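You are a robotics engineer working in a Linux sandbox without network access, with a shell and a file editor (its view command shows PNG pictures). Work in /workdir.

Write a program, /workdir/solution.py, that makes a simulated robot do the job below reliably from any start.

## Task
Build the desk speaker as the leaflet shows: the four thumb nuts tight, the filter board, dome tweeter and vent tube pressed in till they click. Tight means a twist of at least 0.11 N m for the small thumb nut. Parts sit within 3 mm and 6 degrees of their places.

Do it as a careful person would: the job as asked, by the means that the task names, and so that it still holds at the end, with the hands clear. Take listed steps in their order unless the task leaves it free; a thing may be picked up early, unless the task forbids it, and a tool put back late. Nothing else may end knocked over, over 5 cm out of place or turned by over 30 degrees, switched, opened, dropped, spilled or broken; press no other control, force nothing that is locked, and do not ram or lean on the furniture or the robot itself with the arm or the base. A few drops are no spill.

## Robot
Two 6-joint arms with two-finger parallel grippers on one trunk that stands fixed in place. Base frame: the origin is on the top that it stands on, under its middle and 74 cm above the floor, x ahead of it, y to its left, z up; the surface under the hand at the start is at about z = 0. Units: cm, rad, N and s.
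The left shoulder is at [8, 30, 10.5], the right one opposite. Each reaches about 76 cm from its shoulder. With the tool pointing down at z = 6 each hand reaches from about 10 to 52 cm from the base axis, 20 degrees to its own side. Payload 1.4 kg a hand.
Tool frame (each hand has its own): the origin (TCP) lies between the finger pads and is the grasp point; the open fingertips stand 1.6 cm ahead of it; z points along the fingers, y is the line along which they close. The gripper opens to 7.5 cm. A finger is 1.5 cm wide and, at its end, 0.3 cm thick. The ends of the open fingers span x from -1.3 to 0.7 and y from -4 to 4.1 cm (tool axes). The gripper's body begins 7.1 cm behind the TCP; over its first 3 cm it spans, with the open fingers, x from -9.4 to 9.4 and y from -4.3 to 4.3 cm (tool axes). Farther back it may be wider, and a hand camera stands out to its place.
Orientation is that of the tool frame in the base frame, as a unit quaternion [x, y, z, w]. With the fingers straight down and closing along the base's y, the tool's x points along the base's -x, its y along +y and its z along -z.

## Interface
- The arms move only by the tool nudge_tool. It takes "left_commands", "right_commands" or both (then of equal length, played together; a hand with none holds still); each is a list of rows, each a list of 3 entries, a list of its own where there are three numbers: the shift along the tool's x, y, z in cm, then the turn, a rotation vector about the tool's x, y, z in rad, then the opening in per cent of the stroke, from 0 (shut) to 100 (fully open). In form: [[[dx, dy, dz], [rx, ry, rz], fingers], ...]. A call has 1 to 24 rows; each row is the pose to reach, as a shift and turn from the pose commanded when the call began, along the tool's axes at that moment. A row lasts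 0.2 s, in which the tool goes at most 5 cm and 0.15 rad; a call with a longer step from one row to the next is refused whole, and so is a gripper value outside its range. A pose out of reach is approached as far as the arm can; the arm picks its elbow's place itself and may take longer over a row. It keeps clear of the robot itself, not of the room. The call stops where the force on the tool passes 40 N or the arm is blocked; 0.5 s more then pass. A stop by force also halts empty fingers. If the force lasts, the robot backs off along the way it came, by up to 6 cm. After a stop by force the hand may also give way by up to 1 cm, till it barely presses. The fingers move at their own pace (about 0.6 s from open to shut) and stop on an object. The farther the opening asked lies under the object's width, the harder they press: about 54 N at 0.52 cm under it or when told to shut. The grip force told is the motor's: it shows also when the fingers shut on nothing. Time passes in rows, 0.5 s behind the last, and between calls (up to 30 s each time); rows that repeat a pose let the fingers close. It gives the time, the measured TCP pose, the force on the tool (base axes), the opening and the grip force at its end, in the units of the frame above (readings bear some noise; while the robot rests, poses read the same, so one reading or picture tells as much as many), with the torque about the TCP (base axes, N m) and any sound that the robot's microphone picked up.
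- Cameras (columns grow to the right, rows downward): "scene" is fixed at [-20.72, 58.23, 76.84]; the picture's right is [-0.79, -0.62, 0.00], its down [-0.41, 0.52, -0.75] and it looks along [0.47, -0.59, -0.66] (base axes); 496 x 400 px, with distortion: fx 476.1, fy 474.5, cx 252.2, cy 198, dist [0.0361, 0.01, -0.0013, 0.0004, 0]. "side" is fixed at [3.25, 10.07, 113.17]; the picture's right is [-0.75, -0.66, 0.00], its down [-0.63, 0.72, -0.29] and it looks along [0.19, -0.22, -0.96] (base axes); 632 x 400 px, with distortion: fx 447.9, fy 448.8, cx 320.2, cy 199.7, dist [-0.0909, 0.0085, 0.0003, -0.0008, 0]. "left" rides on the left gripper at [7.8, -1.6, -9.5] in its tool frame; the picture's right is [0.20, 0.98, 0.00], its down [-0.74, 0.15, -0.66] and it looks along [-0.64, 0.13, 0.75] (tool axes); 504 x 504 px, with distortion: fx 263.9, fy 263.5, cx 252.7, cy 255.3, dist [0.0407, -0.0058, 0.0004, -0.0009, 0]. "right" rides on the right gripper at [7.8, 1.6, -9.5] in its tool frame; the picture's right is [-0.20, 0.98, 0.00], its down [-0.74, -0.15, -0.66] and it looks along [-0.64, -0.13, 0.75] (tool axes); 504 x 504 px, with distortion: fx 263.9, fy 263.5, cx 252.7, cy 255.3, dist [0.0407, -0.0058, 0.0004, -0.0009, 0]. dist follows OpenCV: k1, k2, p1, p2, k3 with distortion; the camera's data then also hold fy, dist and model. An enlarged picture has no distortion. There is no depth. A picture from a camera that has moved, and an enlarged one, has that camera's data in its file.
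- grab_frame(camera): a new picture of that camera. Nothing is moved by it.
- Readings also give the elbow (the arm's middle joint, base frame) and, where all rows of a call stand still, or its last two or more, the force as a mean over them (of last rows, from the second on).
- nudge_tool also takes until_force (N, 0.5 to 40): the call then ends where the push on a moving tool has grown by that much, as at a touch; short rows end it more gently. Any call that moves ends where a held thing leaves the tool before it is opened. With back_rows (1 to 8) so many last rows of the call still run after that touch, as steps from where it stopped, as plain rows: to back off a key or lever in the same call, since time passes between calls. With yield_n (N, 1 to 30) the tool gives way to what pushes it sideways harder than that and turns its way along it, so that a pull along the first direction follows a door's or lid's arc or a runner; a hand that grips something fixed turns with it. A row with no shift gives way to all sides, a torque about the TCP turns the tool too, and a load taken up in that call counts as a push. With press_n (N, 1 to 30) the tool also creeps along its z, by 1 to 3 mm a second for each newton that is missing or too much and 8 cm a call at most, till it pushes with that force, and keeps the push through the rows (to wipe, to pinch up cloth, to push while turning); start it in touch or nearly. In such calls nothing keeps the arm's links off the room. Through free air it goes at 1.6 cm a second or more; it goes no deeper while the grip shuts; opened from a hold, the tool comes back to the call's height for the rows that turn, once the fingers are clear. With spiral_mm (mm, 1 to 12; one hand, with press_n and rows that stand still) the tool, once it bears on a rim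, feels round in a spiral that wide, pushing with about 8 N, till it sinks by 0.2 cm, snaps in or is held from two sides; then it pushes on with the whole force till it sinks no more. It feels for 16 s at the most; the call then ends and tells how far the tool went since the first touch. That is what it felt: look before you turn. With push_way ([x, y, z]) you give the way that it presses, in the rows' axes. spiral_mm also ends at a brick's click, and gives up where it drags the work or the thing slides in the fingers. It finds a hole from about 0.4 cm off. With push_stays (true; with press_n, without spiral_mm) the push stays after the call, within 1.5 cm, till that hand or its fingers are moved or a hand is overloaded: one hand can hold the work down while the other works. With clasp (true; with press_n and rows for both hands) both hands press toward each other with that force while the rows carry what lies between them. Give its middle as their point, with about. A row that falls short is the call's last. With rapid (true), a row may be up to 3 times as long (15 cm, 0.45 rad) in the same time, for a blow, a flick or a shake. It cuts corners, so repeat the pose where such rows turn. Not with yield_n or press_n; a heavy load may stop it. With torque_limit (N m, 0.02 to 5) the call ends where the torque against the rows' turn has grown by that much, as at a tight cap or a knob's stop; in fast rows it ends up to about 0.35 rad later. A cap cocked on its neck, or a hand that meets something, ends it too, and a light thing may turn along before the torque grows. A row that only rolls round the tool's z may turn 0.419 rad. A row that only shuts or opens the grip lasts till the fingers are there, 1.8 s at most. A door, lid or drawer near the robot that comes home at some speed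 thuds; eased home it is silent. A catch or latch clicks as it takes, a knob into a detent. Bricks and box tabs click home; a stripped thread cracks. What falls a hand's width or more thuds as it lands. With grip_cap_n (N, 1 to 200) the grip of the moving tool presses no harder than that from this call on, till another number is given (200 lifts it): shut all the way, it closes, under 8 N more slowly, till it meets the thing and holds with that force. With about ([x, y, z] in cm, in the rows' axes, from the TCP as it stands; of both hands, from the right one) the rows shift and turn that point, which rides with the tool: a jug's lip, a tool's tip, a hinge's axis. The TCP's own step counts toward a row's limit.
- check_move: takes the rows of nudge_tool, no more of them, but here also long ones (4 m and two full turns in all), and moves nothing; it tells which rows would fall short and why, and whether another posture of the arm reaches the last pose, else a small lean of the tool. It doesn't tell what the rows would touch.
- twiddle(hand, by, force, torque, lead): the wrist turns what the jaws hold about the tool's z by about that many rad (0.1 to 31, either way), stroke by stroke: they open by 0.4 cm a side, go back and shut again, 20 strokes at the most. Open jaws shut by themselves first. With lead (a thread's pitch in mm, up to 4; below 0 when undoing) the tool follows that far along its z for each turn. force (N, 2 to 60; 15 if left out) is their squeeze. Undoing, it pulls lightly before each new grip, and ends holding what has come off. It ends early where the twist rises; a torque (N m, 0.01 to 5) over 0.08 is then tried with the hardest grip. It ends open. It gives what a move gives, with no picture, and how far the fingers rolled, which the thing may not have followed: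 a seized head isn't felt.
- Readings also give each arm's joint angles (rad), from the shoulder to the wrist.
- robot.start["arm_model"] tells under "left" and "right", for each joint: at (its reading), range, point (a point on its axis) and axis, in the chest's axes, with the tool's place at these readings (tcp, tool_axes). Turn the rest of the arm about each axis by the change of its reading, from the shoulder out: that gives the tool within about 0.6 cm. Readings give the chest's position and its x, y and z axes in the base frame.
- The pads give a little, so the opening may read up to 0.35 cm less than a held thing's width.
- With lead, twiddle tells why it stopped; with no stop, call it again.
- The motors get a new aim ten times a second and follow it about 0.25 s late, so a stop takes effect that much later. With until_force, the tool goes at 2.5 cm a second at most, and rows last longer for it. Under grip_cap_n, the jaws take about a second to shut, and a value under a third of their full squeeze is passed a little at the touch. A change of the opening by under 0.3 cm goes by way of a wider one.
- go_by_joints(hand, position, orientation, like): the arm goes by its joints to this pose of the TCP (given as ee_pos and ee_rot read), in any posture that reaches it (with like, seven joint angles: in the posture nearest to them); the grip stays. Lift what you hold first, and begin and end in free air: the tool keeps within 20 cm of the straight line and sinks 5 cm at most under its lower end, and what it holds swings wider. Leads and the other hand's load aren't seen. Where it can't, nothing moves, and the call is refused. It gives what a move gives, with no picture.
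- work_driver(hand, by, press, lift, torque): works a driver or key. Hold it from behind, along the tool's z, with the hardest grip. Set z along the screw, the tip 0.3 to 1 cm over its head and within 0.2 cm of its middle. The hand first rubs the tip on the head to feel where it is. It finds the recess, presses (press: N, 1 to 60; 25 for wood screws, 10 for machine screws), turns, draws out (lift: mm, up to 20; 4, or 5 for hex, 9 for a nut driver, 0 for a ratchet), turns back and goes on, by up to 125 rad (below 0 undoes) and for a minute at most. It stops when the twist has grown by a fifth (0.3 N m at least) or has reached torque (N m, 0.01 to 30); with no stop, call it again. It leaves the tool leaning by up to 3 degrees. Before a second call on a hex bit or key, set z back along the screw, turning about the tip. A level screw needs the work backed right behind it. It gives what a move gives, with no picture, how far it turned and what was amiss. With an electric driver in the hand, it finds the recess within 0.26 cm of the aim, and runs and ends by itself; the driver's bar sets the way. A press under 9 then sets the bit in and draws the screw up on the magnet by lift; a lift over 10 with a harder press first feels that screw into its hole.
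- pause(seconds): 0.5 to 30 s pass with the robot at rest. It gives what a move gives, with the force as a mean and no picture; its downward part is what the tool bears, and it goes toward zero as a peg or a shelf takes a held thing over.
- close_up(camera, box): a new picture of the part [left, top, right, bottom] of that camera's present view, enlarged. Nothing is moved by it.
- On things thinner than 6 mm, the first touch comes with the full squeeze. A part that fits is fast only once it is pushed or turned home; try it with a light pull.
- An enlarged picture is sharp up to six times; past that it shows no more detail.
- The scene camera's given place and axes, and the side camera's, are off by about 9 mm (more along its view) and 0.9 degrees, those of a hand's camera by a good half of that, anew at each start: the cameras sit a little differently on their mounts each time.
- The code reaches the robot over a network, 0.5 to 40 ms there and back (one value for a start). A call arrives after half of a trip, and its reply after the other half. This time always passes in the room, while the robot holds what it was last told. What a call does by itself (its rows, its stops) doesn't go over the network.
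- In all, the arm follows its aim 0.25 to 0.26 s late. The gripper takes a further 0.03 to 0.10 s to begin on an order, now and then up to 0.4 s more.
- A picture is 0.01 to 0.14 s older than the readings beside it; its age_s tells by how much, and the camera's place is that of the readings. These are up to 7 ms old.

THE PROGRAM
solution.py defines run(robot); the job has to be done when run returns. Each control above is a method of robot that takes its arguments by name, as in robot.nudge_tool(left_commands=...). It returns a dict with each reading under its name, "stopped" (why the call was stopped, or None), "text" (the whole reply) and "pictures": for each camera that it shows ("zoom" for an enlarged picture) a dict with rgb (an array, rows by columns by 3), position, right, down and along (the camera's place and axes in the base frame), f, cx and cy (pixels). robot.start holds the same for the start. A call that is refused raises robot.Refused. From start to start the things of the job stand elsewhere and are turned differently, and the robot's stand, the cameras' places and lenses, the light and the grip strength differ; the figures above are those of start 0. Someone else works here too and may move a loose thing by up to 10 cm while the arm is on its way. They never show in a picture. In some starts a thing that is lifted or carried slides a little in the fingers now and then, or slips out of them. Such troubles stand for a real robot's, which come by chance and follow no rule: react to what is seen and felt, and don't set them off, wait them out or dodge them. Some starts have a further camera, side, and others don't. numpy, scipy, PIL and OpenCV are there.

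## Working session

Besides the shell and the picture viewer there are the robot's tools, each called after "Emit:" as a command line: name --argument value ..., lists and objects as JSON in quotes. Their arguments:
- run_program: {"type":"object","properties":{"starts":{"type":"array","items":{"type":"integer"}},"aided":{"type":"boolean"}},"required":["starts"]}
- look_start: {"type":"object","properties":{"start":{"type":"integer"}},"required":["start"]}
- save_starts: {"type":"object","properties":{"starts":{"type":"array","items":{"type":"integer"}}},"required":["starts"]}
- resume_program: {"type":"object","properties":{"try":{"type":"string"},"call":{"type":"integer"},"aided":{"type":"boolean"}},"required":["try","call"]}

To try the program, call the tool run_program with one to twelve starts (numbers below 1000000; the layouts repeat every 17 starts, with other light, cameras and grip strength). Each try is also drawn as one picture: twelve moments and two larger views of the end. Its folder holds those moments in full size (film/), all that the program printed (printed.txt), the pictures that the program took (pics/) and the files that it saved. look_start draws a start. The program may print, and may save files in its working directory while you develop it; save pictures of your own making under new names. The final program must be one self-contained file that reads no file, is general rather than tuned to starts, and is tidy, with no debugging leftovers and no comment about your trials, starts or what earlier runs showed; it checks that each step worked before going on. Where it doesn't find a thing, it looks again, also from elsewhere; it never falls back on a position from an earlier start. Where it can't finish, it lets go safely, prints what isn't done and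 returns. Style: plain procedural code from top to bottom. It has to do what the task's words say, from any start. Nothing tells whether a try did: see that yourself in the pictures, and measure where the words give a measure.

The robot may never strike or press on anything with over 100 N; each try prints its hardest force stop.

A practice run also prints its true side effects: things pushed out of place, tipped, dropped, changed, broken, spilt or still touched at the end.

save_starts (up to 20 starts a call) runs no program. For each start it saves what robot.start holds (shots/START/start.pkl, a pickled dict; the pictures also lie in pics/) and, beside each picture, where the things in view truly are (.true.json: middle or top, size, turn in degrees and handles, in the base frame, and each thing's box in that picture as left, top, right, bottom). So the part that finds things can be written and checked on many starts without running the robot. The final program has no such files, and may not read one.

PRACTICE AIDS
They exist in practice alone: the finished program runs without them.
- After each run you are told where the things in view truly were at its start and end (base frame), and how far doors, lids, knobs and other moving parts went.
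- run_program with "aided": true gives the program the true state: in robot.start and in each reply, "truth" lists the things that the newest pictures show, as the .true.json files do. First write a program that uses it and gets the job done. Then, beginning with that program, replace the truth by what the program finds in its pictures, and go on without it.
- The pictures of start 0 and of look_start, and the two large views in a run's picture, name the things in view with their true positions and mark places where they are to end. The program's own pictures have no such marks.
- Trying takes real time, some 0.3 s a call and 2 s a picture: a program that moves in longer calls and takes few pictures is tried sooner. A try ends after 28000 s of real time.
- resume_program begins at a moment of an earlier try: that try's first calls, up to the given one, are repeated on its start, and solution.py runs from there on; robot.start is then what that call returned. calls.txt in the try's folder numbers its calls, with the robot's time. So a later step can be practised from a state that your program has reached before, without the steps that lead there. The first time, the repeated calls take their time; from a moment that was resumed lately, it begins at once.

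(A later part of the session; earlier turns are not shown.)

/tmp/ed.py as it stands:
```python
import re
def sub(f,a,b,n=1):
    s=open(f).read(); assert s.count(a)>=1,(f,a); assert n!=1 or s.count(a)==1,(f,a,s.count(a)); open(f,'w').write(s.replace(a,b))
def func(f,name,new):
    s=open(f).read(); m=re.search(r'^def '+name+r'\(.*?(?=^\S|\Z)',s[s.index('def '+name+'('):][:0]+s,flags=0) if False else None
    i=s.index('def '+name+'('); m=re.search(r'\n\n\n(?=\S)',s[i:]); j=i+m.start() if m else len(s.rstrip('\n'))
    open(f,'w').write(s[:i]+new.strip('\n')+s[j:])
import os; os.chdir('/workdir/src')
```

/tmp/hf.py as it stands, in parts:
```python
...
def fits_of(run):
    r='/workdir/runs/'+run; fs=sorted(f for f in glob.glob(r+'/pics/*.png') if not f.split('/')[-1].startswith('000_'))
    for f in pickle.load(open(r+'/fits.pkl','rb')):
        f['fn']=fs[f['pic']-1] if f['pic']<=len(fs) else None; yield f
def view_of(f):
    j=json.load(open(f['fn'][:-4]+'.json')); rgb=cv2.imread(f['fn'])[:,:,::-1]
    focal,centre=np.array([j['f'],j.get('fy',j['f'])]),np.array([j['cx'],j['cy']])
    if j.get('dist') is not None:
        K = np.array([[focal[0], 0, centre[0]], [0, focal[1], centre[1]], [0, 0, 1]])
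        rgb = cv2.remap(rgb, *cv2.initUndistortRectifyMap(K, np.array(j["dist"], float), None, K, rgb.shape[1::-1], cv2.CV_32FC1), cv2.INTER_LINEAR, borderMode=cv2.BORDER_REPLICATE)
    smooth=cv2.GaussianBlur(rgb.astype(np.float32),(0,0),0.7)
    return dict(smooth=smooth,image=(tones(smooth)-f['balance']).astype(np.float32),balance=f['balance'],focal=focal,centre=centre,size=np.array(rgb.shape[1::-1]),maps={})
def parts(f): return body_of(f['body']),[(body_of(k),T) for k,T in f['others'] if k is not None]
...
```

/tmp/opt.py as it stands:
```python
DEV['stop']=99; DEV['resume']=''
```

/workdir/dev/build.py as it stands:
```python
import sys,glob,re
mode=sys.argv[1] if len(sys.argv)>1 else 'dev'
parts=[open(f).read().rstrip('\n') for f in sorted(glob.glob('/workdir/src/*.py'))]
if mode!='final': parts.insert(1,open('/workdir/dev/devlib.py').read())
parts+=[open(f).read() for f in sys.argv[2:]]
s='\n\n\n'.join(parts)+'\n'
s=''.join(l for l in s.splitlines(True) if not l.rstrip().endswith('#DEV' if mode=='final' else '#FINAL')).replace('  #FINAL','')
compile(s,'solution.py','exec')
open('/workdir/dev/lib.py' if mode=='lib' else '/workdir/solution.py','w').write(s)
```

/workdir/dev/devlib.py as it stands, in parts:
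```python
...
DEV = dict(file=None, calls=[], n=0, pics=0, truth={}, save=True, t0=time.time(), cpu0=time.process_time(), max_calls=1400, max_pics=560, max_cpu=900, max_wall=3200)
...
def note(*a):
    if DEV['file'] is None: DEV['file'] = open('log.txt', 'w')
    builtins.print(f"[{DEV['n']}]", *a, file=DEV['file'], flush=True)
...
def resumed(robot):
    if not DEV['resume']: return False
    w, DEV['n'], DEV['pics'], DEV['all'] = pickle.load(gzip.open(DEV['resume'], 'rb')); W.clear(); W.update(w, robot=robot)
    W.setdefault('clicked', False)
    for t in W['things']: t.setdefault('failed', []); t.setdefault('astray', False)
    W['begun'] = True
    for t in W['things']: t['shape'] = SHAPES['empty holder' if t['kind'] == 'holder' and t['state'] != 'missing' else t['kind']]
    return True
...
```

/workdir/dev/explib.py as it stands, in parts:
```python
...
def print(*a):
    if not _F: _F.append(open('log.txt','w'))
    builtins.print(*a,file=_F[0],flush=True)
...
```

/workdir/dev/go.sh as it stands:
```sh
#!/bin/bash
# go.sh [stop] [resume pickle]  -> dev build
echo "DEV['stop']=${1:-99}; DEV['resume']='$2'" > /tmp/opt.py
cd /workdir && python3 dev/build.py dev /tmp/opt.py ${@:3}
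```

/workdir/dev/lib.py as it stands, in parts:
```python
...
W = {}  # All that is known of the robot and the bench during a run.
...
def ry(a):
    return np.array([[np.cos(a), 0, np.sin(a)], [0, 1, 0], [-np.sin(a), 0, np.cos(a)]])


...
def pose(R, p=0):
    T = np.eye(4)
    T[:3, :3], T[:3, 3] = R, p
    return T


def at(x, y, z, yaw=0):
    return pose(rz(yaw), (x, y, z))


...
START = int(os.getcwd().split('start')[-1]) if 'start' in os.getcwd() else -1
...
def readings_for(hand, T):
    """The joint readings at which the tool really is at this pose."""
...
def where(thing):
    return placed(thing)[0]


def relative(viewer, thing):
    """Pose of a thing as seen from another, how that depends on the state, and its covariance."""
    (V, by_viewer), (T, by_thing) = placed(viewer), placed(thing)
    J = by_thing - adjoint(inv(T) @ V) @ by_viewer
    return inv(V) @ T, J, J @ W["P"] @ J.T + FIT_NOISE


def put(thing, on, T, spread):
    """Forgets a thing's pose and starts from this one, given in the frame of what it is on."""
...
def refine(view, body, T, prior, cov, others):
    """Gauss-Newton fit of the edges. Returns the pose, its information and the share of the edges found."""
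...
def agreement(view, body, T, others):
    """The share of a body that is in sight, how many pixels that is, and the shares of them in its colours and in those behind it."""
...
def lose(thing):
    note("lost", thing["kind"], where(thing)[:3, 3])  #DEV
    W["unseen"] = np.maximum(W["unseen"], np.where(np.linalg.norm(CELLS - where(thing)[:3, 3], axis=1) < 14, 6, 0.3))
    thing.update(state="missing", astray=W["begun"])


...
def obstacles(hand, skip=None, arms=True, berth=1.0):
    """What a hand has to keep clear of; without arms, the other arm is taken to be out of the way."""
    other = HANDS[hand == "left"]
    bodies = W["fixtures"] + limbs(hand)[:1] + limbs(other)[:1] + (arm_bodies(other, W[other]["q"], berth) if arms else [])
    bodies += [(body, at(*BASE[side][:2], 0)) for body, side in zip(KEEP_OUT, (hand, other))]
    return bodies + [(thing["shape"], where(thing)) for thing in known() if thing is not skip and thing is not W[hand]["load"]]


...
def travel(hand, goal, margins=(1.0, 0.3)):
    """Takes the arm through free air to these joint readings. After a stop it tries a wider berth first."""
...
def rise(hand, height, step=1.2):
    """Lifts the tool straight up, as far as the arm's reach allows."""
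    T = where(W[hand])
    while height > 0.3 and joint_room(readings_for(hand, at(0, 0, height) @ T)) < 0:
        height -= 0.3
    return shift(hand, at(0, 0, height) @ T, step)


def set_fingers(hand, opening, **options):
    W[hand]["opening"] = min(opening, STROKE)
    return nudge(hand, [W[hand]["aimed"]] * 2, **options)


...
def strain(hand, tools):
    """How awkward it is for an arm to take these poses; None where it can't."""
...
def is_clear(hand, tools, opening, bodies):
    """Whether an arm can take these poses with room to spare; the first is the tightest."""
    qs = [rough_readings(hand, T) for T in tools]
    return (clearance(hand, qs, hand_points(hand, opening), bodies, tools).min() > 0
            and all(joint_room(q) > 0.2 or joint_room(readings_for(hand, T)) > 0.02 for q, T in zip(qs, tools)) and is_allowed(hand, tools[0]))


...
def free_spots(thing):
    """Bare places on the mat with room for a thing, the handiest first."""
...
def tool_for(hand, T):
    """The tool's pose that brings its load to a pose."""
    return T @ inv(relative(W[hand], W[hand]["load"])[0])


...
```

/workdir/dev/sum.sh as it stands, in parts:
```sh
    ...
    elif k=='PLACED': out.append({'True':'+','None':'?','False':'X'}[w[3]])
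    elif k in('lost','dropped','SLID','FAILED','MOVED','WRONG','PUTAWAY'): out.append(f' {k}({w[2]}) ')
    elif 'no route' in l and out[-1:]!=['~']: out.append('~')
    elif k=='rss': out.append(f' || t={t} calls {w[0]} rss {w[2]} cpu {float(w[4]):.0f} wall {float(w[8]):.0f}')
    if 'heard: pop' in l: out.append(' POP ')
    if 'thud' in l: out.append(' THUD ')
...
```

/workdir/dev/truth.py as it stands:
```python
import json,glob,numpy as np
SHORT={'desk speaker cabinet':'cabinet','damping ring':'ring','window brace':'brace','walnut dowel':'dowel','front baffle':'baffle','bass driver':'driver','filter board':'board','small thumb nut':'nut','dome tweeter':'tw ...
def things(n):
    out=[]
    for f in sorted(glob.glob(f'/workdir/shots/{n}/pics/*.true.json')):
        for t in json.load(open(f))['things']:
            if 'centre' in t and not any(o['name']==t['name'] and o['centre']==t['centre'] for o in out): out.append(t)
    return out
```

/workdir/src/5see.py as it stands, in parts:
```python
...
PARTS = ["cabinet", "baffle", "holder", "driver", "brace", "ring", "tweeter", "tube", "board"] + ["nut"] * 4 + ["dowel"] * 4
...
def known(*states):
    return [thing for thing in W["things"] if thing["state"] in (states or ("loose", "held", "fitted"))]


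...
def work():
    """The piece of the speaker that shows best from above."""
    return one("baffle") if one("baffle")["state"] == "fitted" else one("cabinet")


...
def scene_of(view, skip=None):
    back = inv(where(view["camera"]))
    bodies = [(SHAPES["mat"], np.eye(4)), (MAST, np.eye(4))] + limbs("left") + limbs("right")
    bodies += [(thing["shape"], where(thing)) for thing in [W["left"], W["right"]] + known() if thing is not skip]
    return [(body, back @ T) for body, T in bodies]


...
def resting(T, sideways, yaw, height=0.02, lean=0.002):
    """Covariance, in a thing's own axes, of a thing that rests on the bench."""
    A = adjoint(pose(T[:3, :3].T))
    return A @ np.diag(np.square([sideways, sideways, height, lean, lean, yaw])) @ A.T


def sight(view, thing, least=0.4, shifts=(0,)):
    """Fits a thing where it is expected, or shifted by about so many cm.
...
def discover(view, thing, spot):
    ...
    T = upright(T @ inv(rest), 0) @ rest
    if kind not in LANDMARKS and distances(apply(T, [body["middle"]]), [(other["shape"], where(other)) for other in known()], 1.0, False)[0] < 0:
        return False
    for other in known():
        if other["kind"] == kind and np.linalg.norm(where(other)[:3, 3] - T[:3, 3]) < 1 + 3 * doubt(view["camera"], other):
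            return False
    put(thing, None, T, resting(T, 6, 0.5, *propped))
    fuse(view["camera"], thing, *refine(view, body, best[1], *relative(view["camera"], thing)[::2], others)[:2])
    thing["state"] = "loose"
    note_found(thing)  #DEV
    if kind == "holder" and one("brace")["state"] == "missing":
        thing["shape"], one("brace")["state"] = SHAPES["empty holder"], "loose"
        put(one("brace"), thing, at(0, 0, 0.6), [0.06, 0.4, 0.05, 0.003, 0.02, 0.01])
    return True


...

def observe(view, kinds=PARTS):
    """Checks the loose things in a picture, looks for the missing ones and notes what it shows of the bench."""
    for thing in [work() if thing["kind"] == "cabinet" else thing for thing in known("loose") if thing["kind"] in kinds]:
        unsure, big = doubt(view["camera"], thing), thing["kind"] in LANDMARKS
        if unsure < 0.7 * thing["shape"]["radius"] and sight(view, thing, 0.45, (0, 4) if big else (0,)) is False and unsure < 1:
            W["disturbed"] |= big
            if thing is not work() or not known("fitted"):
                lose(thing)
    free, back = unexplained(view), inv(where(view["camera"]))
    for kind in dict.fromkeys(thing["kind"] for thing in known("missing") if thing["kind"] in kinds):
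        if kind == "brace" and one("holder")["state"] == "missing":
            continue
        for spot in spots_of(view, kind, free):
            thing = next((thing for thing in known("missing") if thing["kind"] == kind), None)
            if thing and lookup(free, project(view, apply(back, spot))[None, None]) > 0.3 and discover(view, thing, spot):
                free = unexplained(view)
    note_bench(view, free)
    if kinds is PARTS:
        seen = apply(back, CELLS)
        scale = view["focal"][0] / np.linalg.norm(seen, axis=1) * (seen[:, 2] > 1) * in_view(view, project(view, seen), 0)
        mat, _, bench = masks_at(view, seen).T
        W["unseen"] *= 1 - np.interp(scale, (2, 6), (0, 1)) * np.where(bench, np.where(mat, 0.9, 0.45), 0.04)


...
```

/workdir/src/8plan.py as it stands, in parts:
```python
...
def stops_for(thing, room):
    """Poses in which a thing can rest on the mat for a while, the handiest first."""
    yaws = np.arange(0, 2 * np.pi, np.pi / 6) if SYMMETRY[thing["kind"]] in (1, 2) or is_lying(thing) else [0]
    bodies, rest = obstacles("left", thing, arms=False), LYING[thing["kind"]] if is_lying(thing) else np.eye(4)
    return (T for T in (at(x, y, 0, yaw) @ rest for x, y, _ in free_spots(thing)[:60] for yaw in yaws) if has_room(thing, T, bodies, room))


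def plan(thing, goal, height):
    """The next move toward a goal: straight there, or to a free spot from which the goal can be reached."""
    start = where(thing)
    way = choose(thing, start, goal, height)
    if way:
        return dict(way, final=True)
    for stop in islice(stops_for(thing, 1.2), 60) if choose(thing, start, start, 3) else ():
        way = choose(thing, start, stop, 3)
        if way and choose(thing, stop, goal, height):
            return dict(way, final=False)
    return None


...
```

```bash
cd /workdir; grep -n "baffle" runs/017_start104/log.txt | head -70 | cut -c1-220; cat dev/fake.py
```

```text
9:[2] try scene baffle [ 65.44 -11.75] score -1.04 share 0.53 part 1.00 px 680 match 0.98
10:[2] try scene baffle [ 65.44 -10.81] score -1.04 share 0.54 part 1.00 px 648 match 0.98
11:[2] try scene baffle [ 65.44 -11.75] score -1.23 share 0.53 part 1.00 px 630 match 0.99
12:[2] FOUND baffle [ 64.9  -11.3    0.84] yaw 4 err [-0.81  1.33  0.14] tilt 3
19:[3] fit side pic2 baffle loose share 0.48 col 0.92 blur 1.3 d [ 0.63 -0.15  0.49] [-0.3  0.1 -0.5]
47:[21] fit left pic9 baffle loose share 0.03 col 0.55 blur 38.7 d [ 0.41  3.42 -0.97] [-0.3  2.   3.4]
48:[21] fit left pic9 baffle loose share 0.03 col 0.51 blur 45.6 d [-1.24  2.66 -0.96] [1.6 0.2 6.6]
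81:[23] fit left pic10 baffle loose share 0.55 col 0.88 blur 3.5 d [-0.26 -0.24 -0.1 ] [ 0.4  0.6 -0.8]
99:[25] fit left pic11 baffle loose share 0.44 col 0.89 blur 0.8 d [-0.05 -0.04 -0.04] [ 0.2  0.5 -0.4]
100:[25] fit left pic11 baffle loose share 0.43 col 0.92 blur 21.8 d [ 0.09 -0.11 -0.11] [ 0.2  0.4 -0.6]
118:[28] fit right pic12 baffle loose share 0.45 col 0.89 blur 2.0 d [-0.08 -0.11 -0.01] [ 0.1  0.7 -0.9]
133:[30] fit right pic13 baffle loose share 0.49 col 0.88 blur 0.9 d [-0.12 -0.11  0.04] [ 0.   0.  -0.2]
147:[32] fit right pic14 baffle loose share 0.70 col 0.92 blur 0.6 d [-0.03 -0.07  0.12] [-0.1 -0.1 -0. ]
160:[34] fit scene pic15 baffle loose share 0.51 col 0.98 blur 0.2 d [0.05 0.01 0.02] [-0.  0.  0.]
164:[35] fit side pic16 baffle loose share 0.48 col 0.92 blur 0.2 d [0.07 0.   0.04] [-0. -0.  0.]
188:[37] fit side pic18 baffle loose share 0.47 col 0.87 blur 0.5 d [ 0.19  0.07 -0.1 ] [0.3 0.2 0.1]
196:[38] fit scene pic19 baffle loose share 0.55 col 0.98 blur 0.2 d [0.06 0.01 0.01] [-0.  0.  0.]
202:[39] fit side pic20 baffle loose share 0.38 col 0.92 blur 0.1 d [ 0.   -0.    0.01] [-0.  0. -0.]
203:[39] fit side pic20 baffle loose share 0.43 col 0.92 blur 9.4 d [-0.36 -0.23  0.02] [ 0.  -0.   0.2]
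311:[107] fit left pic35 baffle loose share 0.00 col 0.00 blur 1.2 d [0. 0. 0.] [0. 0. 0.]
312:[107] fit left pic35 baffle loose share 0.00 col 0.00 blur 19.9 d [0. 0. 0.] [0. 0. 0.]
350:[111] fit left pic38 baffle loose share 0.00 col 0.00 blur 1.8 d [0. 0. 0.] [0. 0. 0.]
351:[111] fit left pic38 baffle loose share 0.00 col 0.00 blur 29.7 d [0. 0. 0.] [0. 0. 0.]
411:[126] fit left pic44 baffle loose share 0.00 col 0.00 blur 1.1 d [0. 0. 0.] [0. 0. 0.]
430:[127] fit side pic45 baffle loose share 0.49 col 0.87 blur 0.3 d [ 0.07  0.01 -0.01] [0.1 0.2 0. ]
457:[129] fit side pic47 baffle loose share 0.51 col 0.86 blur 0.2 d [ 0.04  0.01 -0.  ] [ 0.   0.1 -0. ]
490:[132] fit scene pic50 baffle loose share 0.45 col 0.89 blur 0.4 d [-0.02  0.01 -0.07] [ 0.1 -0.1 -0. ]
505:[133] fit scene pic51 baffle loose share 0.37 col 0.87 blur 0.3 d [ 0.02  0.01 -0.05] [0.  0.1 0. ]
506:[133] fit scene pic51 baffle loose share 0.47 col 0.87 blur 38.0 d [ 0.33  0.07 -0.02] [0.  0.1 0.1]
520:[134] fit scene pic52 baffle loose share 0.42 col 0.82 blur 0.3 d [ 0.01  0.02 -0.02] [-0.1 -0.   0. ]
521:[134] fit scene pic52 baffle loose share 0.43 col 0.83 blur 43.6 d [ 0.14  0.07 -0.01] [ 0.  -0.   0.2]
572:[142] fit right pic55 baffle loose share 0.39 col 0.89 blur 0.9 d [-0.01  0.06 -0.02] [ 0.  0. -0.]
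573:[142] fit right pic55 baffle loose share 0.43 col 0.89 blur 28.4 d [-0.04  0.07 -0.  ] [ 0.   0.  -0.1]
588:[144] fit right pic56 baffle loose share 0.48 col 0.91 blur 4.0 d [0.13 0.13 0.18] [ 0.2 -0.2 -0.2]
606:[148] fit side pic58 baffle loose share 0.49 col 0.86 blur 0.2 d [ 0.03  0.01 -0.01] [0.  0.1 0. ]
628:[151] fit right pic60 baffle loose share 0.38 col 0.88 blur 1.3 d [ 0.02  0.23 -0.06] [0.1 0.  0.1]
629:[151] fit right pic60 baffle loose share 0.19 col 0.62 blur 51.8 d [-3.82  0.19  0.07] [-0.1  0.2  0.1]
639:[153] fit right pic61 baffle loose share 0.62 col 0.93 blur 1.3 d [ 0.02 -0.01  0.1 ] [-0.  -0.1  0. ]
656:[154] fit scene pic62 baffle loose share 0.47 col 0.87 blur 0.3 d [ 0.    0.01 -0.02] [ 0.  -0.1 -0. ]
704:[177] fit scene pic69 baffle loose share 0.51 col 0.97 blur 0.1 d [-0.   -0.    0.01] [-0.  0.  0.]
710:[178] fit side pic70 baffle loose share 0.42 col 0.92 blur 0.0 d [ 0. -0.  0.] [-0.  0.  0.]
711:[178] fit side pic70 baffle loose share 0.42 col 0.92 blur 9.4 d [-0.37 -0.24  0.02] [ 0.  -0.   0.3]
791:[229] fit scene pic80 baffle loose share 0.50 col 0.97 blur 0.1 d [-0.   -0.    0.01] [-0.  0.  0.]
797:[230] fit side pic81 baffle loose share 0.43 col 0.92 blur 0.0 d [ 0.   -0.    0.01] [-0.  0.  0.]
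798:[230] fit side pic81 baffle loose share 0.42 col 0.92 blur 9.4 d [-0.26 -0.24  0.01] [ 0.  -0.   0.2]
851:[259] fit scene pic90 baffle loose share 0.49 col 0.97 blur 0.1 d [-0.   -0.    0.01] [-0.  0.  0.]
857:[260] fit side pic91 baffle loose share 0.44 col 0.92 blur 0.0 d [ 0. -0.  0.] [-0.  0.  0.]
858:[260] fit side pic91 baffle loose share 0.42 col 0.92 blur 9.4 d [-0.25 -0.25  0.01] [ 0.  -0.   0.3]
899:[281] fit scene pic99 baffle loose share 0.51 col 0.97 blur 0.1 d [-0.   -0.    0.01] [-0.  0.  0.]
905:[282] fit side pic100 baffle loose share 0.42 col 0.92 blur 0.0 d [ 0. -0.  0.] [-0.  0.  0.]
906:[282] fit side pic100 baffle loose share 0.43 col 0.92 blur 9.4 d [-0.36 -0.26  0.02] [ 0.  -0.   0.3]
981:[326] fit scene pic111 baffle loose share 0.51 col 0.97 blur 0.1 d [-0.   -0.    0.01] [-0.  0.  0.]
987:[327] fit side pic112 baffle loose share 0.43 col 0.92 blur 0.0 d [ 0. -0.  0.] [-0.  0.  0.]
988:[327] fit side pic112 baffle loose share 0.44 col 0.93 blur 9.4 d [-0.34 -0.24  0.02] [ 0.  -0.   0.2]
1031:[349] fit scene pic121 baffle loose share 0.50 col 0.97 blur 0.1 d [-0.   -0.    0.01] [-0.  0.  0.]
1037:[350] fit side pic122 baffle loose share 0.43 col 0.91 blur 0.0 d [ 0. -0.  0.] [-0.  0.  0.]
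1038:[350] fit side pic122 baffle loose share 0.43 col 0.92 blur 9.4 d [-0.37 -0.26  0.02] [ 0.  -0.   0.2]
1155:[424] fit scene pic138 baffle loose share 0.52 col 0.97 blur 0.1 d [-0.   -0.    0.01] [-0.  0.  0.]
1161:[425] fit side pic139 baffle loose share 0.43 col 0.92 blur 0.0 d [ 0. -0.  0.] [-0.  0.  0.]
1162:[425] fit side pic139 baffle loose share 0.43 col 0.92 blur 9.4 d [-0.36 -0.25  0.02] [ 0.  -0.   0.2]
1167:[425] PLAN baffle ('right', 4, 36, 0, True, 3.42)
1172:[428] fit right pic140 baffle loose share 0.33 col 0.93 blur 3.6 d [ 0.02 -0.11 -0.06] [ 0.1 -0.  -0.4]
1173:[428] fit right pic140 baffle loose share 0.16 col 0.89 blur 12.9 d [ 2.41 -0.14 -0.06] [ 0.2 -0.1 -0.4]
1174:[429] fit right pic141 baffle loose share 0.30 col 0.94 blur 2.6 d [-0.02 -0.12 -0.1 ] [ 0.1  0.  -0.3]
1175:[429] fit right pic141 baffle loose share 0.13 col 0.86 blur 61.1 d [ 2.51 -0.14 -0.11] [ 0.1  0.1 -0.3]
1177:[429] lost baffle [ 65.7  -12.34   0.71]
1179:[430] try right baffle [ 65.52 -12.69] score -1.77 share 0.06 part 0.93 px 38719 match 0.84
1180:[430] try right baffle [ 66.46 -11.75] score -1.79 share 0.06 part 0.90 px 34855 match 0.88
1181:[430] try right baffle [ 66.46 -11.75] score -1.84 share 0.09 part 0.84 px 34180 match 0.87
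1182:[430] try right baffle [ 72.67 -12.69] score -1.77 share 0.10 part 0.98 px 17538 match 0.86
# A kinematic stand-in for smoke tests: no physics, sightings always succeed without changing anything.
import sys,pickle,gzip,time; sys.path.insert(0,'/workdir/dev')
import lib; from lib import *
lib.DEV['file']=sys.stdout; lib.DEV['save']=False; lib.DEV['max_pics']=lib.DEV['max_calls']=10**6
class Fake:
    class Refused(Exception): pass
    def __init__(s,start): s.start=start; s.t=0; s.C={}; s.gap={}; s.rows=0
    def sync(s):
        for h in HANDS: s.C[h]=chain(h,W[h]['q'])[-1]; s.gap[h]=W[h]['gap']; W[h]['aimed']=s.C[h].copy()
    def reply(s,text=''):
        r=dict(heard='snap' if 'snap' in text else None,time=s.t,text='time\n'+text,stopped=None,pictures={})
        for h in HANDS:
            r.update({h+'_ee_pos':s.C[h][:3,3],h+'_joint angles':np.insert(joint_angles(h,s.C[h]),2,0),h+'_finger_gap':s.gap[h],h+'_grasp_force':0,h+'_ft_force':[0,0,0],h+'_moment':[0,0,.3]})
        return r
    def pause(s,seconds):
        if not s.C:
            for h in HANDS: s.C[h]=chain(h,np.delete(np.array(s.start[h+'_joint angles'],float),2))[-1]; s.gap[h]=7.5
        return s.reply()
    def nudge_tool(s,left_commands=None,right_commands=None,**o):
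        h='left' if left_commands else 'right'; rows=left_commands or right_commands; assert len(rows)<=24
        prev=np.eye(4); k=3 if o.get('rapid') else 1
        for r in rows:
            T=twist(np.r_[r[0],r[1]]); d=untwist(inv(prev)@T); prev=T; assert 0<=r[2]<=100
            assert np.linalg.norm(d[:3])<=5*k and np.linalg.norm(d[3:])<=.15*k,d
            q=joint_angles(h,s.C[h]@T)
            if joint_room(q)<-0.01: print('!!! beyond limits',h,q)
        s.C[h]=s.C[h]@T; s.t+=.2*len(rows)+.5; s.gap[h]=r[2]*.075 or s.width
        return s.reply('heard: snap' if 'until_force' in o else '')
    def check_move(s,**k): return dict(text='every row is in reach')
    width=1.7
def blind():
    lib.snap=lambda *a:dict(); lib.sight=lambda *a,**k:True; lib.observe=lambda *a:None
    lib.check_load=lambda *a:True
    _take=lib.take
    def take(thing,way): W['robot'].width=way['width']-.1; return _take(thing,way)
    lib.take=take
def from_ck(f):
    w=pickle.load(gzip.open(f,'rb'))[0]; W.clear(); W.update(w); W.setdefault('disturbed',False); W['begun']=True; W['robot']=Fake(None); W['robot'].sync(); blind(); lib.DEV["file"]=open("/dev/null","w"); map_bench()
    for t in W['things']: t['shape']=SHAPES['empty holder' if t['kind']=='holder' and t['state']!='missing' else t['kind']]; t['failed']=[]; t.setdefault('astray',False)
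def why(hand,q,points=None,bodies=None):
    points=riding_points(hand) if points is None else points; bodies=bodies or obstacles(hand)
    fr=true_chain(hand,q)[0]; rid=np.c_[apply(fr[-1],points[:,:3]),points[:,3]]; balls=arm_points(fr); out=[]
    for nm,p,l in(('tool',rid,3),('arm',balls,7)):
        d=distances(p,[],l)-p[:,3]; out.append((d.min(),nm,'tall',p[d.argmin(),:3].round(0)))
        d=p[:,2]-p[:,3]; out.append((d.min(),nm,'floor',p[d.argmin(),:3].round(0)))
        T0=W['to tall']; W['to tall']=T0*0+99
        for k,b in enumerate(bodies):
            d=distances(p,[b],l)-p[:,3]; out.append((d.min(),nm,next((n for n,s in SHAPES.items() if len(s['points'])==len(b[0]['points'])),k),p[d.argmin(),:3].round(0)))
        W['to tall']=T0
    return [(round(float(o[0]),1),)+o[1:] for o in sorted(out,key=lambda o:o[0])[:2]]
class Stop(BaseException): pass
def stop_at_no_route():
    _route=lib.route
    def route(hand,goal,m):
        p=_route(hand,goal,m)
        if p is None and m<.5:
            q=W[hand]['q']; print('NO ROUTE',hand,W[hand]['load'] and W[hand]['load']['kind'],where(W[hand])[:3,3].round(0),q,'->',where(dict(hand=hand,q=goal))[:3,3].round(0),goal); print('  start',why(hand,q)); print('  goal',why(hand,goal))
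            pickle.dump(({a:b for a,b in W.items() if a!='robot'},hand,goal),open(f'/tmp/noroute{lib.START}.pkl','wb')); raise Stop
        return p
    lib.route=route
```

```bash
cd /workdir; python3 dev/build.py lib; cat > /tmp/flip.py <<'E'
exec(open('/tmp/hf.py').read().split("if __name__")[0])
lib.note_fit=lambda *a:None
for run in sys.argv[1:]:
  for kind in ('baffle','cabinet'):
    out=[]; last=None
    for f in fits_of(run):
        if f['kind']==kind and f['state']=='loose' and f['share']>0.4 and f['pic']!=last and f['n']<160 and len(out)<14:
            last=f['pic']; v=view_of(f); body,others=parts(f); T=f['fitted']
            cov=np.diag(np.square([.15,.15,.15,.02,.02,.02]))
            a=refine(v,body,T,T,cov,others)[2]; F=T@at(0,0,0,np.pi); b=refine(v,body,F,F,cov,others)[2]
            px=agreement(v,body,T,others)[:2]
            out.append(f"{f['camera'][:2]}{px[1]/1000:.1f}k/{px[0]:.1f}:{a:.2f}/{b:.2f}")
    print(run,kind,*out)
E
timeout 500 python3 /tmp/flip.py 017_start104 017_start87 017_start98 017_start94 017_start86 017_start101
```

```text
017_start104 baffle si0.7k/1.0:0.46/0.59 le2.5k/0.8:0.55/0.59 le3.3k/0.8:0.48/0.64 ri11.8k/0.7:0.46/0.67 ri5.2k/1.0:0.48/0.64 ri1.5k/0.4:0.72/0.80 sc0.6k/1.0:0.52/0.54 si0.7k/1.0:0.45/0.57 si12.9k/1.0:0.54/0.84 sc0.6k/1.0:0.50/0.50 si0.7k/1.0:0.43/0.54 si12.8k/1.0:0.52/0.83 si12.8k/1.0:0.53/0.84 sc4.0k/0.3:0.46/0.91
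017_start104 cabinet si1.1k/1.0:0.62/0.62 le24.2k/1.0:0.63/0.51 le11.7k/0.7:0.56/0.52 ri7.6k/0.7:0.56/0.61 ri10.8k/0.9:0.55/0.50 ri15.8k/1.0:0.62/0.56 sc1.2k/1.0:0.76/0.75 si1.1k/1.0:0.59/0.55 si11.8k/0.6:0.75/0.55 si7.4k/0.3:0.76/0.69 sc1.2k/1.0:0.80/0.74 si1.1k/1.0:0.68/0.67 le68.9k/0.8:0.47/0.31 le84.4k/0.5:0.43/0.29
017_start87 baffle si1.1k/1.0:0.76/0.52 le4.0k/0.9:0.71/0.49 le2.4k/0.7:0.77/0.64 le2.9k/0.7:0.75/0.45 ri12.1k/0.7:0.77/0.50 ri5.3k/1.0:0.73/0.48 ri1.6k/0.4:0.80/0.72 sc0.7k/1.0:0.58/0.49 si1.1k/1.0:0.75/0.53 si15.6k/1.0:0.75/0.43 sc0.7k/1.0:0.55/0.50 si1.1k/1.0:0.75/0.55 sc0.7k/1.0:0.56/0.49 si1.1k/1.0:0.77/0.54
017_start87 cabinet si1.8k/1.0:0.74/0.71 le36.6k/0.6:0.67/0.53 le25.0k/1.0:0.71/0.60 le11.8k/0.7:0.64/0.61 ri7.8k/0.7:0.65/0.64 ri11.5k/1.0:0.63/0.59 ri16.5k/1.0:0.70/0.61 sc1.2k/1.0:0.58/0.57 si1.8k/1.0:0.73/0.66 sc20.3k/0.9:0.79/0.67 sc1.2k/1.0:0.61/0.57 si1.8k/1.0:0.73/0.68 le76.6k/0.7:0.63/0.46 le83.7k/0.4:0.56/0.37
017_start98 baffle si6.5k/1.0:0.62/0.41 le0.7k/0.3:0.70/0.69 le2.4k/0.8:0.67/0.50 le5.2k/0.7:0.61/0.43 ri5.6k/0.9:0.54/0.38 ri3.1k/0.8:0.66/0.48 ri1.4k/0.4:0.76/0.48 sc3.4k/1.0:0.60/0.42 si6.5k/1.0:0.63/0.40 sc17.1k/1.0:0.79/0.55 si20.8k/1.0:0.81/0.57 le5.3k/0.7:0.64/0.46 ri1.9k/0.6:0.69/0.46 sc3.4k/1.0:0.59/0.43
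017_start98 cabinet si7.3k/1.0:0.84/0.69 le13.0k/0.9:0.70/0.61 le7.6k/0.7:0.61/0.53 le14.8k/0.8:0.75/0.71 ri22.8k/0.9:0.76/0.65 ri23.8k/1.0:0.75/0.63 ri21.1k/0.9:0.79/0.66 sc7.3k/1.0:0.83/0.71 si7.3k/1.0:0.83/0.66 sc27.9k/0.8:0.86/0.68 si20.1k/0.9:0.88/0.61 si22.3k/1.0:0.90/0.67 si13.1k/0.3:0.88/0.77 le5.7k/0.1:0.85/0.86
017_start94 baffle le1.5k/0.3:0.75/0.71 le5.5k/0.9:0.73/0.50 ri4.0k/1.0:0.55/0.37 ri2.7k/1.0:0.55/0.41 ri1.2k/0.3:0.70/0.72 si4.6k/1.0:0.66/0.48 si17.5k/1.0:0.82/0.58 si23.4k/1.0:0.80/0.56 si4.6k/1.0:0.70/0.48 sc0.0k/0.0:0.56/0.44 si4.6k/1.0:0.70/0.48
017_start94 cabinet si6.2k/0.8:0.83/0.68 le34.8k/0.2:0.73/0.54 le14.6k/0.1:0.67/0.56 le28.9k/0.3:0.76/0.57 ri17.5k/1.0:0.56/0.47 ri55.2k/0.4:0.76/0.44 sc8.2k/1.0:0.67/0.56 si3.7k/0.5:0.77/0.71 sc22.7k/0.9:0.75/0.56 si15.3k/0.4:0.82/0.79 si27.2k/0.8:0.85/0.68 sc16.1k/0.4:0.76/0.47 sc5.8k/0.7:0.61/0.47 si7.2k/0.9:0.82/0.66
017_start86 baffle le3.3k/0.7:0.66/0.44 ri0.9k/0.9:0.49/0.45 ri0.8k/0.6:0.51/0.46 ri3.0k/1.0:0.64/0.45 sc2.7k/1.0:0.47/0.39 si3.9k/1.0:0.61/0.43 sc25.9k/1.0:0.74/0.51 si25.1k/1.0:0.76/0.48 sc2.7k/1.0:0.50/0.38 si3.9k/1.0:0.59/0.44 sc5.5k/0.6:0.02/0.03 si6.0k/0.7:0.02/0.06 sc2.9k/1.0:0.00/0.00 si0.0k/0.0:0.00/0.00
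017_start86 cabinet si4.8k/0.8:0.70/0.61 le46.9k/0.7:0.87/0.62 le69.4k/0.4:0.71/0.54 le45.8k/0.2:0.78/0.54 ri13.3k/0.9:0.72/0.63 ri11.7k/0.8:0.61/0.61 ri34.3k/0.9:0.72/0.57 sc4.4k/1.0:0.83/0.75 si5.7k/1.0:0.85/0.72 si8.6k/0.3:0.98/0.96 sc4.4k/1.0:0.83/0.75 si5.8k/1.0:0.84/0.74 le34.5k/0.3:0.82/0.53 si11.6k/0.3:0.82/0.78
017_start101 baffle le10.9k/0.9:0.68/0.51 le11.6k/0.9:0.75/0.57 le3.4k/0.4:0.72/0.67 ri1.2k/0.8:0.53/0.35 ri3.6k/1.0:0.69/0.51 sc3.6k/1.0:0.63/0.49 si3.5k/0.8:0.68/0.52 sc3.6k/1.0:0.62/0.48 si3.5k/0.8:0.66/0.51 sc3.6k/1.0:0.64/0.49 si4.3k/1.0:0.67/0.53 sc3.5k/1.0:0.49/0.32 si4.3k/1.0:0.68/0.54 sc3.6k/1.0:0.63/0.49
017_start101 cabinet si5.8k/0.9:0.90/0.78 le61.2k/0.5:0.78/0.61 ri11.8k/0.9:0.72/0.68 ri7.8k/0.6:0.71/0.55 ri20.7k/0.8:0.67/0.64 sc8.3k/1.0:0.73/0.60 si6.7k/1.0:0.89/0.81 sc8.3k/1.0:0.72/0.59 si6.7k/1.0:0.89/0.81 le55.0k/0.8:0.83/0.71 le159.7k/0.6:0.70/0.59 le150.0k/0.6:0.72/0.61 le143.9k/0.8:0.84/0.62 sc6.0k/0.7:0.60/0.55
```

```bash
cd /workdir; cat > /tmp/e.py <<'E'
exec(open('/tmp/ed.py').read())
sub('8plan.py','islice(stops_for(thing, 1.2), 60)','islice(stops_for(thing, 1.2), 300)')
sub('5see.py','''    thing["state"] = "loose"
    note_found''','''    thing.update(state="loose", lead=0.0)
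    note_found''')
sub('5see.py','''def observe(view, kinds=PARTS):''','''def check_ends(view, thing):
    """Weighs a thing's pose against the one turned end for end, which looks much the same from afar."""
    others, T, cov = scene_of(view, thing), relative(view["camera"], thing)[0], np.diag(np.square([0.15] * 3 + [0.02] * 3))
    as_it_is, turned = (refine(view, thing["shape"], P, P, cov, others)[2] for P in (T, T @ at(0, 0, 0, np.pi)))
    thing["lead"] += as_it_is - turned
    if thing["lead"] < -0.1:
        note("FLIP", thing["kind"], thing["lead"])  #DEV
        T, thing["lead"] = where(thing) @ at(0, 0, 0, np.pi), -thing["lead"]
        put(thing, None, T, resting(T, 0.5, 0.03, *((0.3, 0.03) if thing["kind"] == "baffle" else ())))
        sight(view, thing)


def observe(view, kinds=PARTS):''')
sub('5see.py','''        if unsure < 0.7 * thing["shape"]["radius"] and sight(view, thing, 0.45, (0, 4) if big else (0,)) is False and unsure < 1:
            W["disturbed"] |= big
''','''        seen = sight(view, thing, 0.45, (0, 4) if big else (0,)) if unsure < 0.7 * thing["shape"]["radius"] else None
        if seen and thing["kind"] in ("cabinet", "baffle") and thing["lead"] < 0.5 and not (thing is work() and known("fitted")):
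            check_ends(view, thing)
        if seen is False and unsure < 1:
            W["disturbed"] |= big
''')
sub('../dev/devlib.py',"t.setdefault('astray', False)","t.setdefault('astray', False); t.setdefault('lead', 1)")
sub('../dev/sum.sh',"'WRONG','PUTAWAY')","'WRONG','PUTAWAY','JAM','MAKEWAY','FLIP')")
sub('../dev/sum.sh',"    if 'heard: pop'","    if k=='HELDUP': out.append(' HELDUP ')\n    if k=='sag': out.append('s')\n    if 'leant' in l: out.append(' LEANT ')\n    if 'heard: pop'")
E
python3 /tmp/e.py; python3 dev/build.py lib; cat /tmp/t9.py; cat /tmp/t6.py; cat dev/build.py
```

```text
import sys; sys.path.insert(0,'/workdir/dev')
from fake import *
import fake
from truth import things, SHORT
first=True
for run in sys.argv[1:]:
    s=int(run.split('start')[1])
    if first: from_ck(f'/workdir/runs/{run}/ck0.pkl'); first=False; _drag=lib.drag; lib.drag=lambda t:(setattr(W['robot'],'width',.6),_drag(t))[1]
    else:
        fake.blind=lambda:None; from_ck(f'/workdir/runs/{run}/ck0.pkl')
    f=f'/tmp/fake_{run}.txt'; lib.DEV['file']=open(f,'w'); lib.DEV['n']=0; lib.DEV['cpu0']=time.process_time()
    lib.snap=lambda name,*a:dict(camera=W['cameras'][name])
    if s%17==13 and len(loose('dowel'))<4:
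        th=next(x for x in known('missing') if x['kind']=='dowel'); put(th,None,at(-5.7,-4.6,0),[.05]*3+[.002]*3); th['state']='loose'
    print(s,'L%d'%(s%17),[t['kind'] for t in known('missing')],end=' ')
    for k,step in enumerate(STEPS):
        t=time.time(); ok=lib.do_step(step); print(f"{step[0][:3]}{'' if ok else '!!'}{time.time()-t:.0f}",end=' ',flush=True)
    txt=open(f).read(); print('| noroute',txt.count('no route'),'explore',txt.count('explore'),'makeway',txt.count('MAKEWAY'),'plans',txt.count('PLAN'),flush=True)
import sys; sys.path.insert(0,'/workdir/dev')
from fake import *
run,k0,k1=sys.argv[1],int(sys.argv[2]),int(sys.argv[3]); from_ck(f'/workdir/runs/{run}/ck{k0}.pkl'); lib.DEV['file']=open(f'/tmp/fake_{run}.txt','w')
lib.snap=lambda name,*a:dict(camera=W['cameras'][name])
print([(t['kind'],t['state'][0],where(t)[:2,3].round(0).tolist()) for t in known()])
_drag=lib.drag
def drag(t): W['robot'].width=.6; return _drag(t)
lib.drag=drag
for k in range(k0,k1):
    step=STEPS[k]; t=time.time(); ok=lib.do_step(step); print(f"{step[0][:3]}{'' if ok else '!!'}{time.time()-t:.0f}",end=' ',flush=True)
print()
import sys,glob,re
mode=sys.argv[1] if len(sys.argv)>1 else 'dev'
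parts=[open(f).read().rstrip('\n') for f in sorted(glob.glob('/workdir/src/*.py'))]
if mode!='final': parts.insert(1,open('/workdir/dev/devlib.py').read())
parts+=[open(f).read() for f in sys.argv[2:]]
s='\n\n\n'.join(parts)+'\n'
s=''.join(l for l in s.splitlines(True) if not l.rstrip().endswith('#DEV' if mode=='final' else '#FINAL')).replace('  #FINAL','')
compile(s,'solution.py','exec')
open('/workdir/dev/lib.py' if mode=='lib' else '/workdir/solution.py','w').write(s)
```

```bash
cd /workdir; cat > /tmp/x_drop.py <<'E'
_insert = insert
def insert(hand, step, place):
    if {103: 'dowel', 105: 'nut', 106: 'tube'}.get(START) == step[0] and not DEV.get('dropped'):
        DEV['dropped'] = True
        thing = W[hand]['load']; bodies = obstacles(hand, arms=False)
        for (x, y, _), yaw in product(free_spots(thing)[:40], np.arange(0, 6.2, 0.5)):
            tool = tool_for(hand, at(x, y, 2.2, yaw) @ pose(ry(0.9)))
            if tool[2, 2] < -0.4 and strain(hand, [tool]) and is_clear(hand, [tool], thing['way']['opening'], bodies) and travel(hand, readings_for(hand, tool)):
                set_fingers(hand, thing['way']['opening']); rise(hand, 3); note('dropped', 'TEST-' + thing['kind'])
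                W[hand]['load'] = None; put(thing, None, where(thing), [1] * 6); lose(thing)
                return False
    return _insert(hand, step, place)
E
timeout 100 python3 /tmp/t9.py 017_start86; dev/go.sh 99 "" /tmp/x_drop.py; cp -r src /tmp/src_018
```

```text
86 L1 [] boa0 rin1 bra0 dow0 dow1 dow0 dow0 baf0 dri0 nut1 nut1 nut1 nut1 tub0 twe0 | noroute 0 explore 0 makeway 0 plans 15
```

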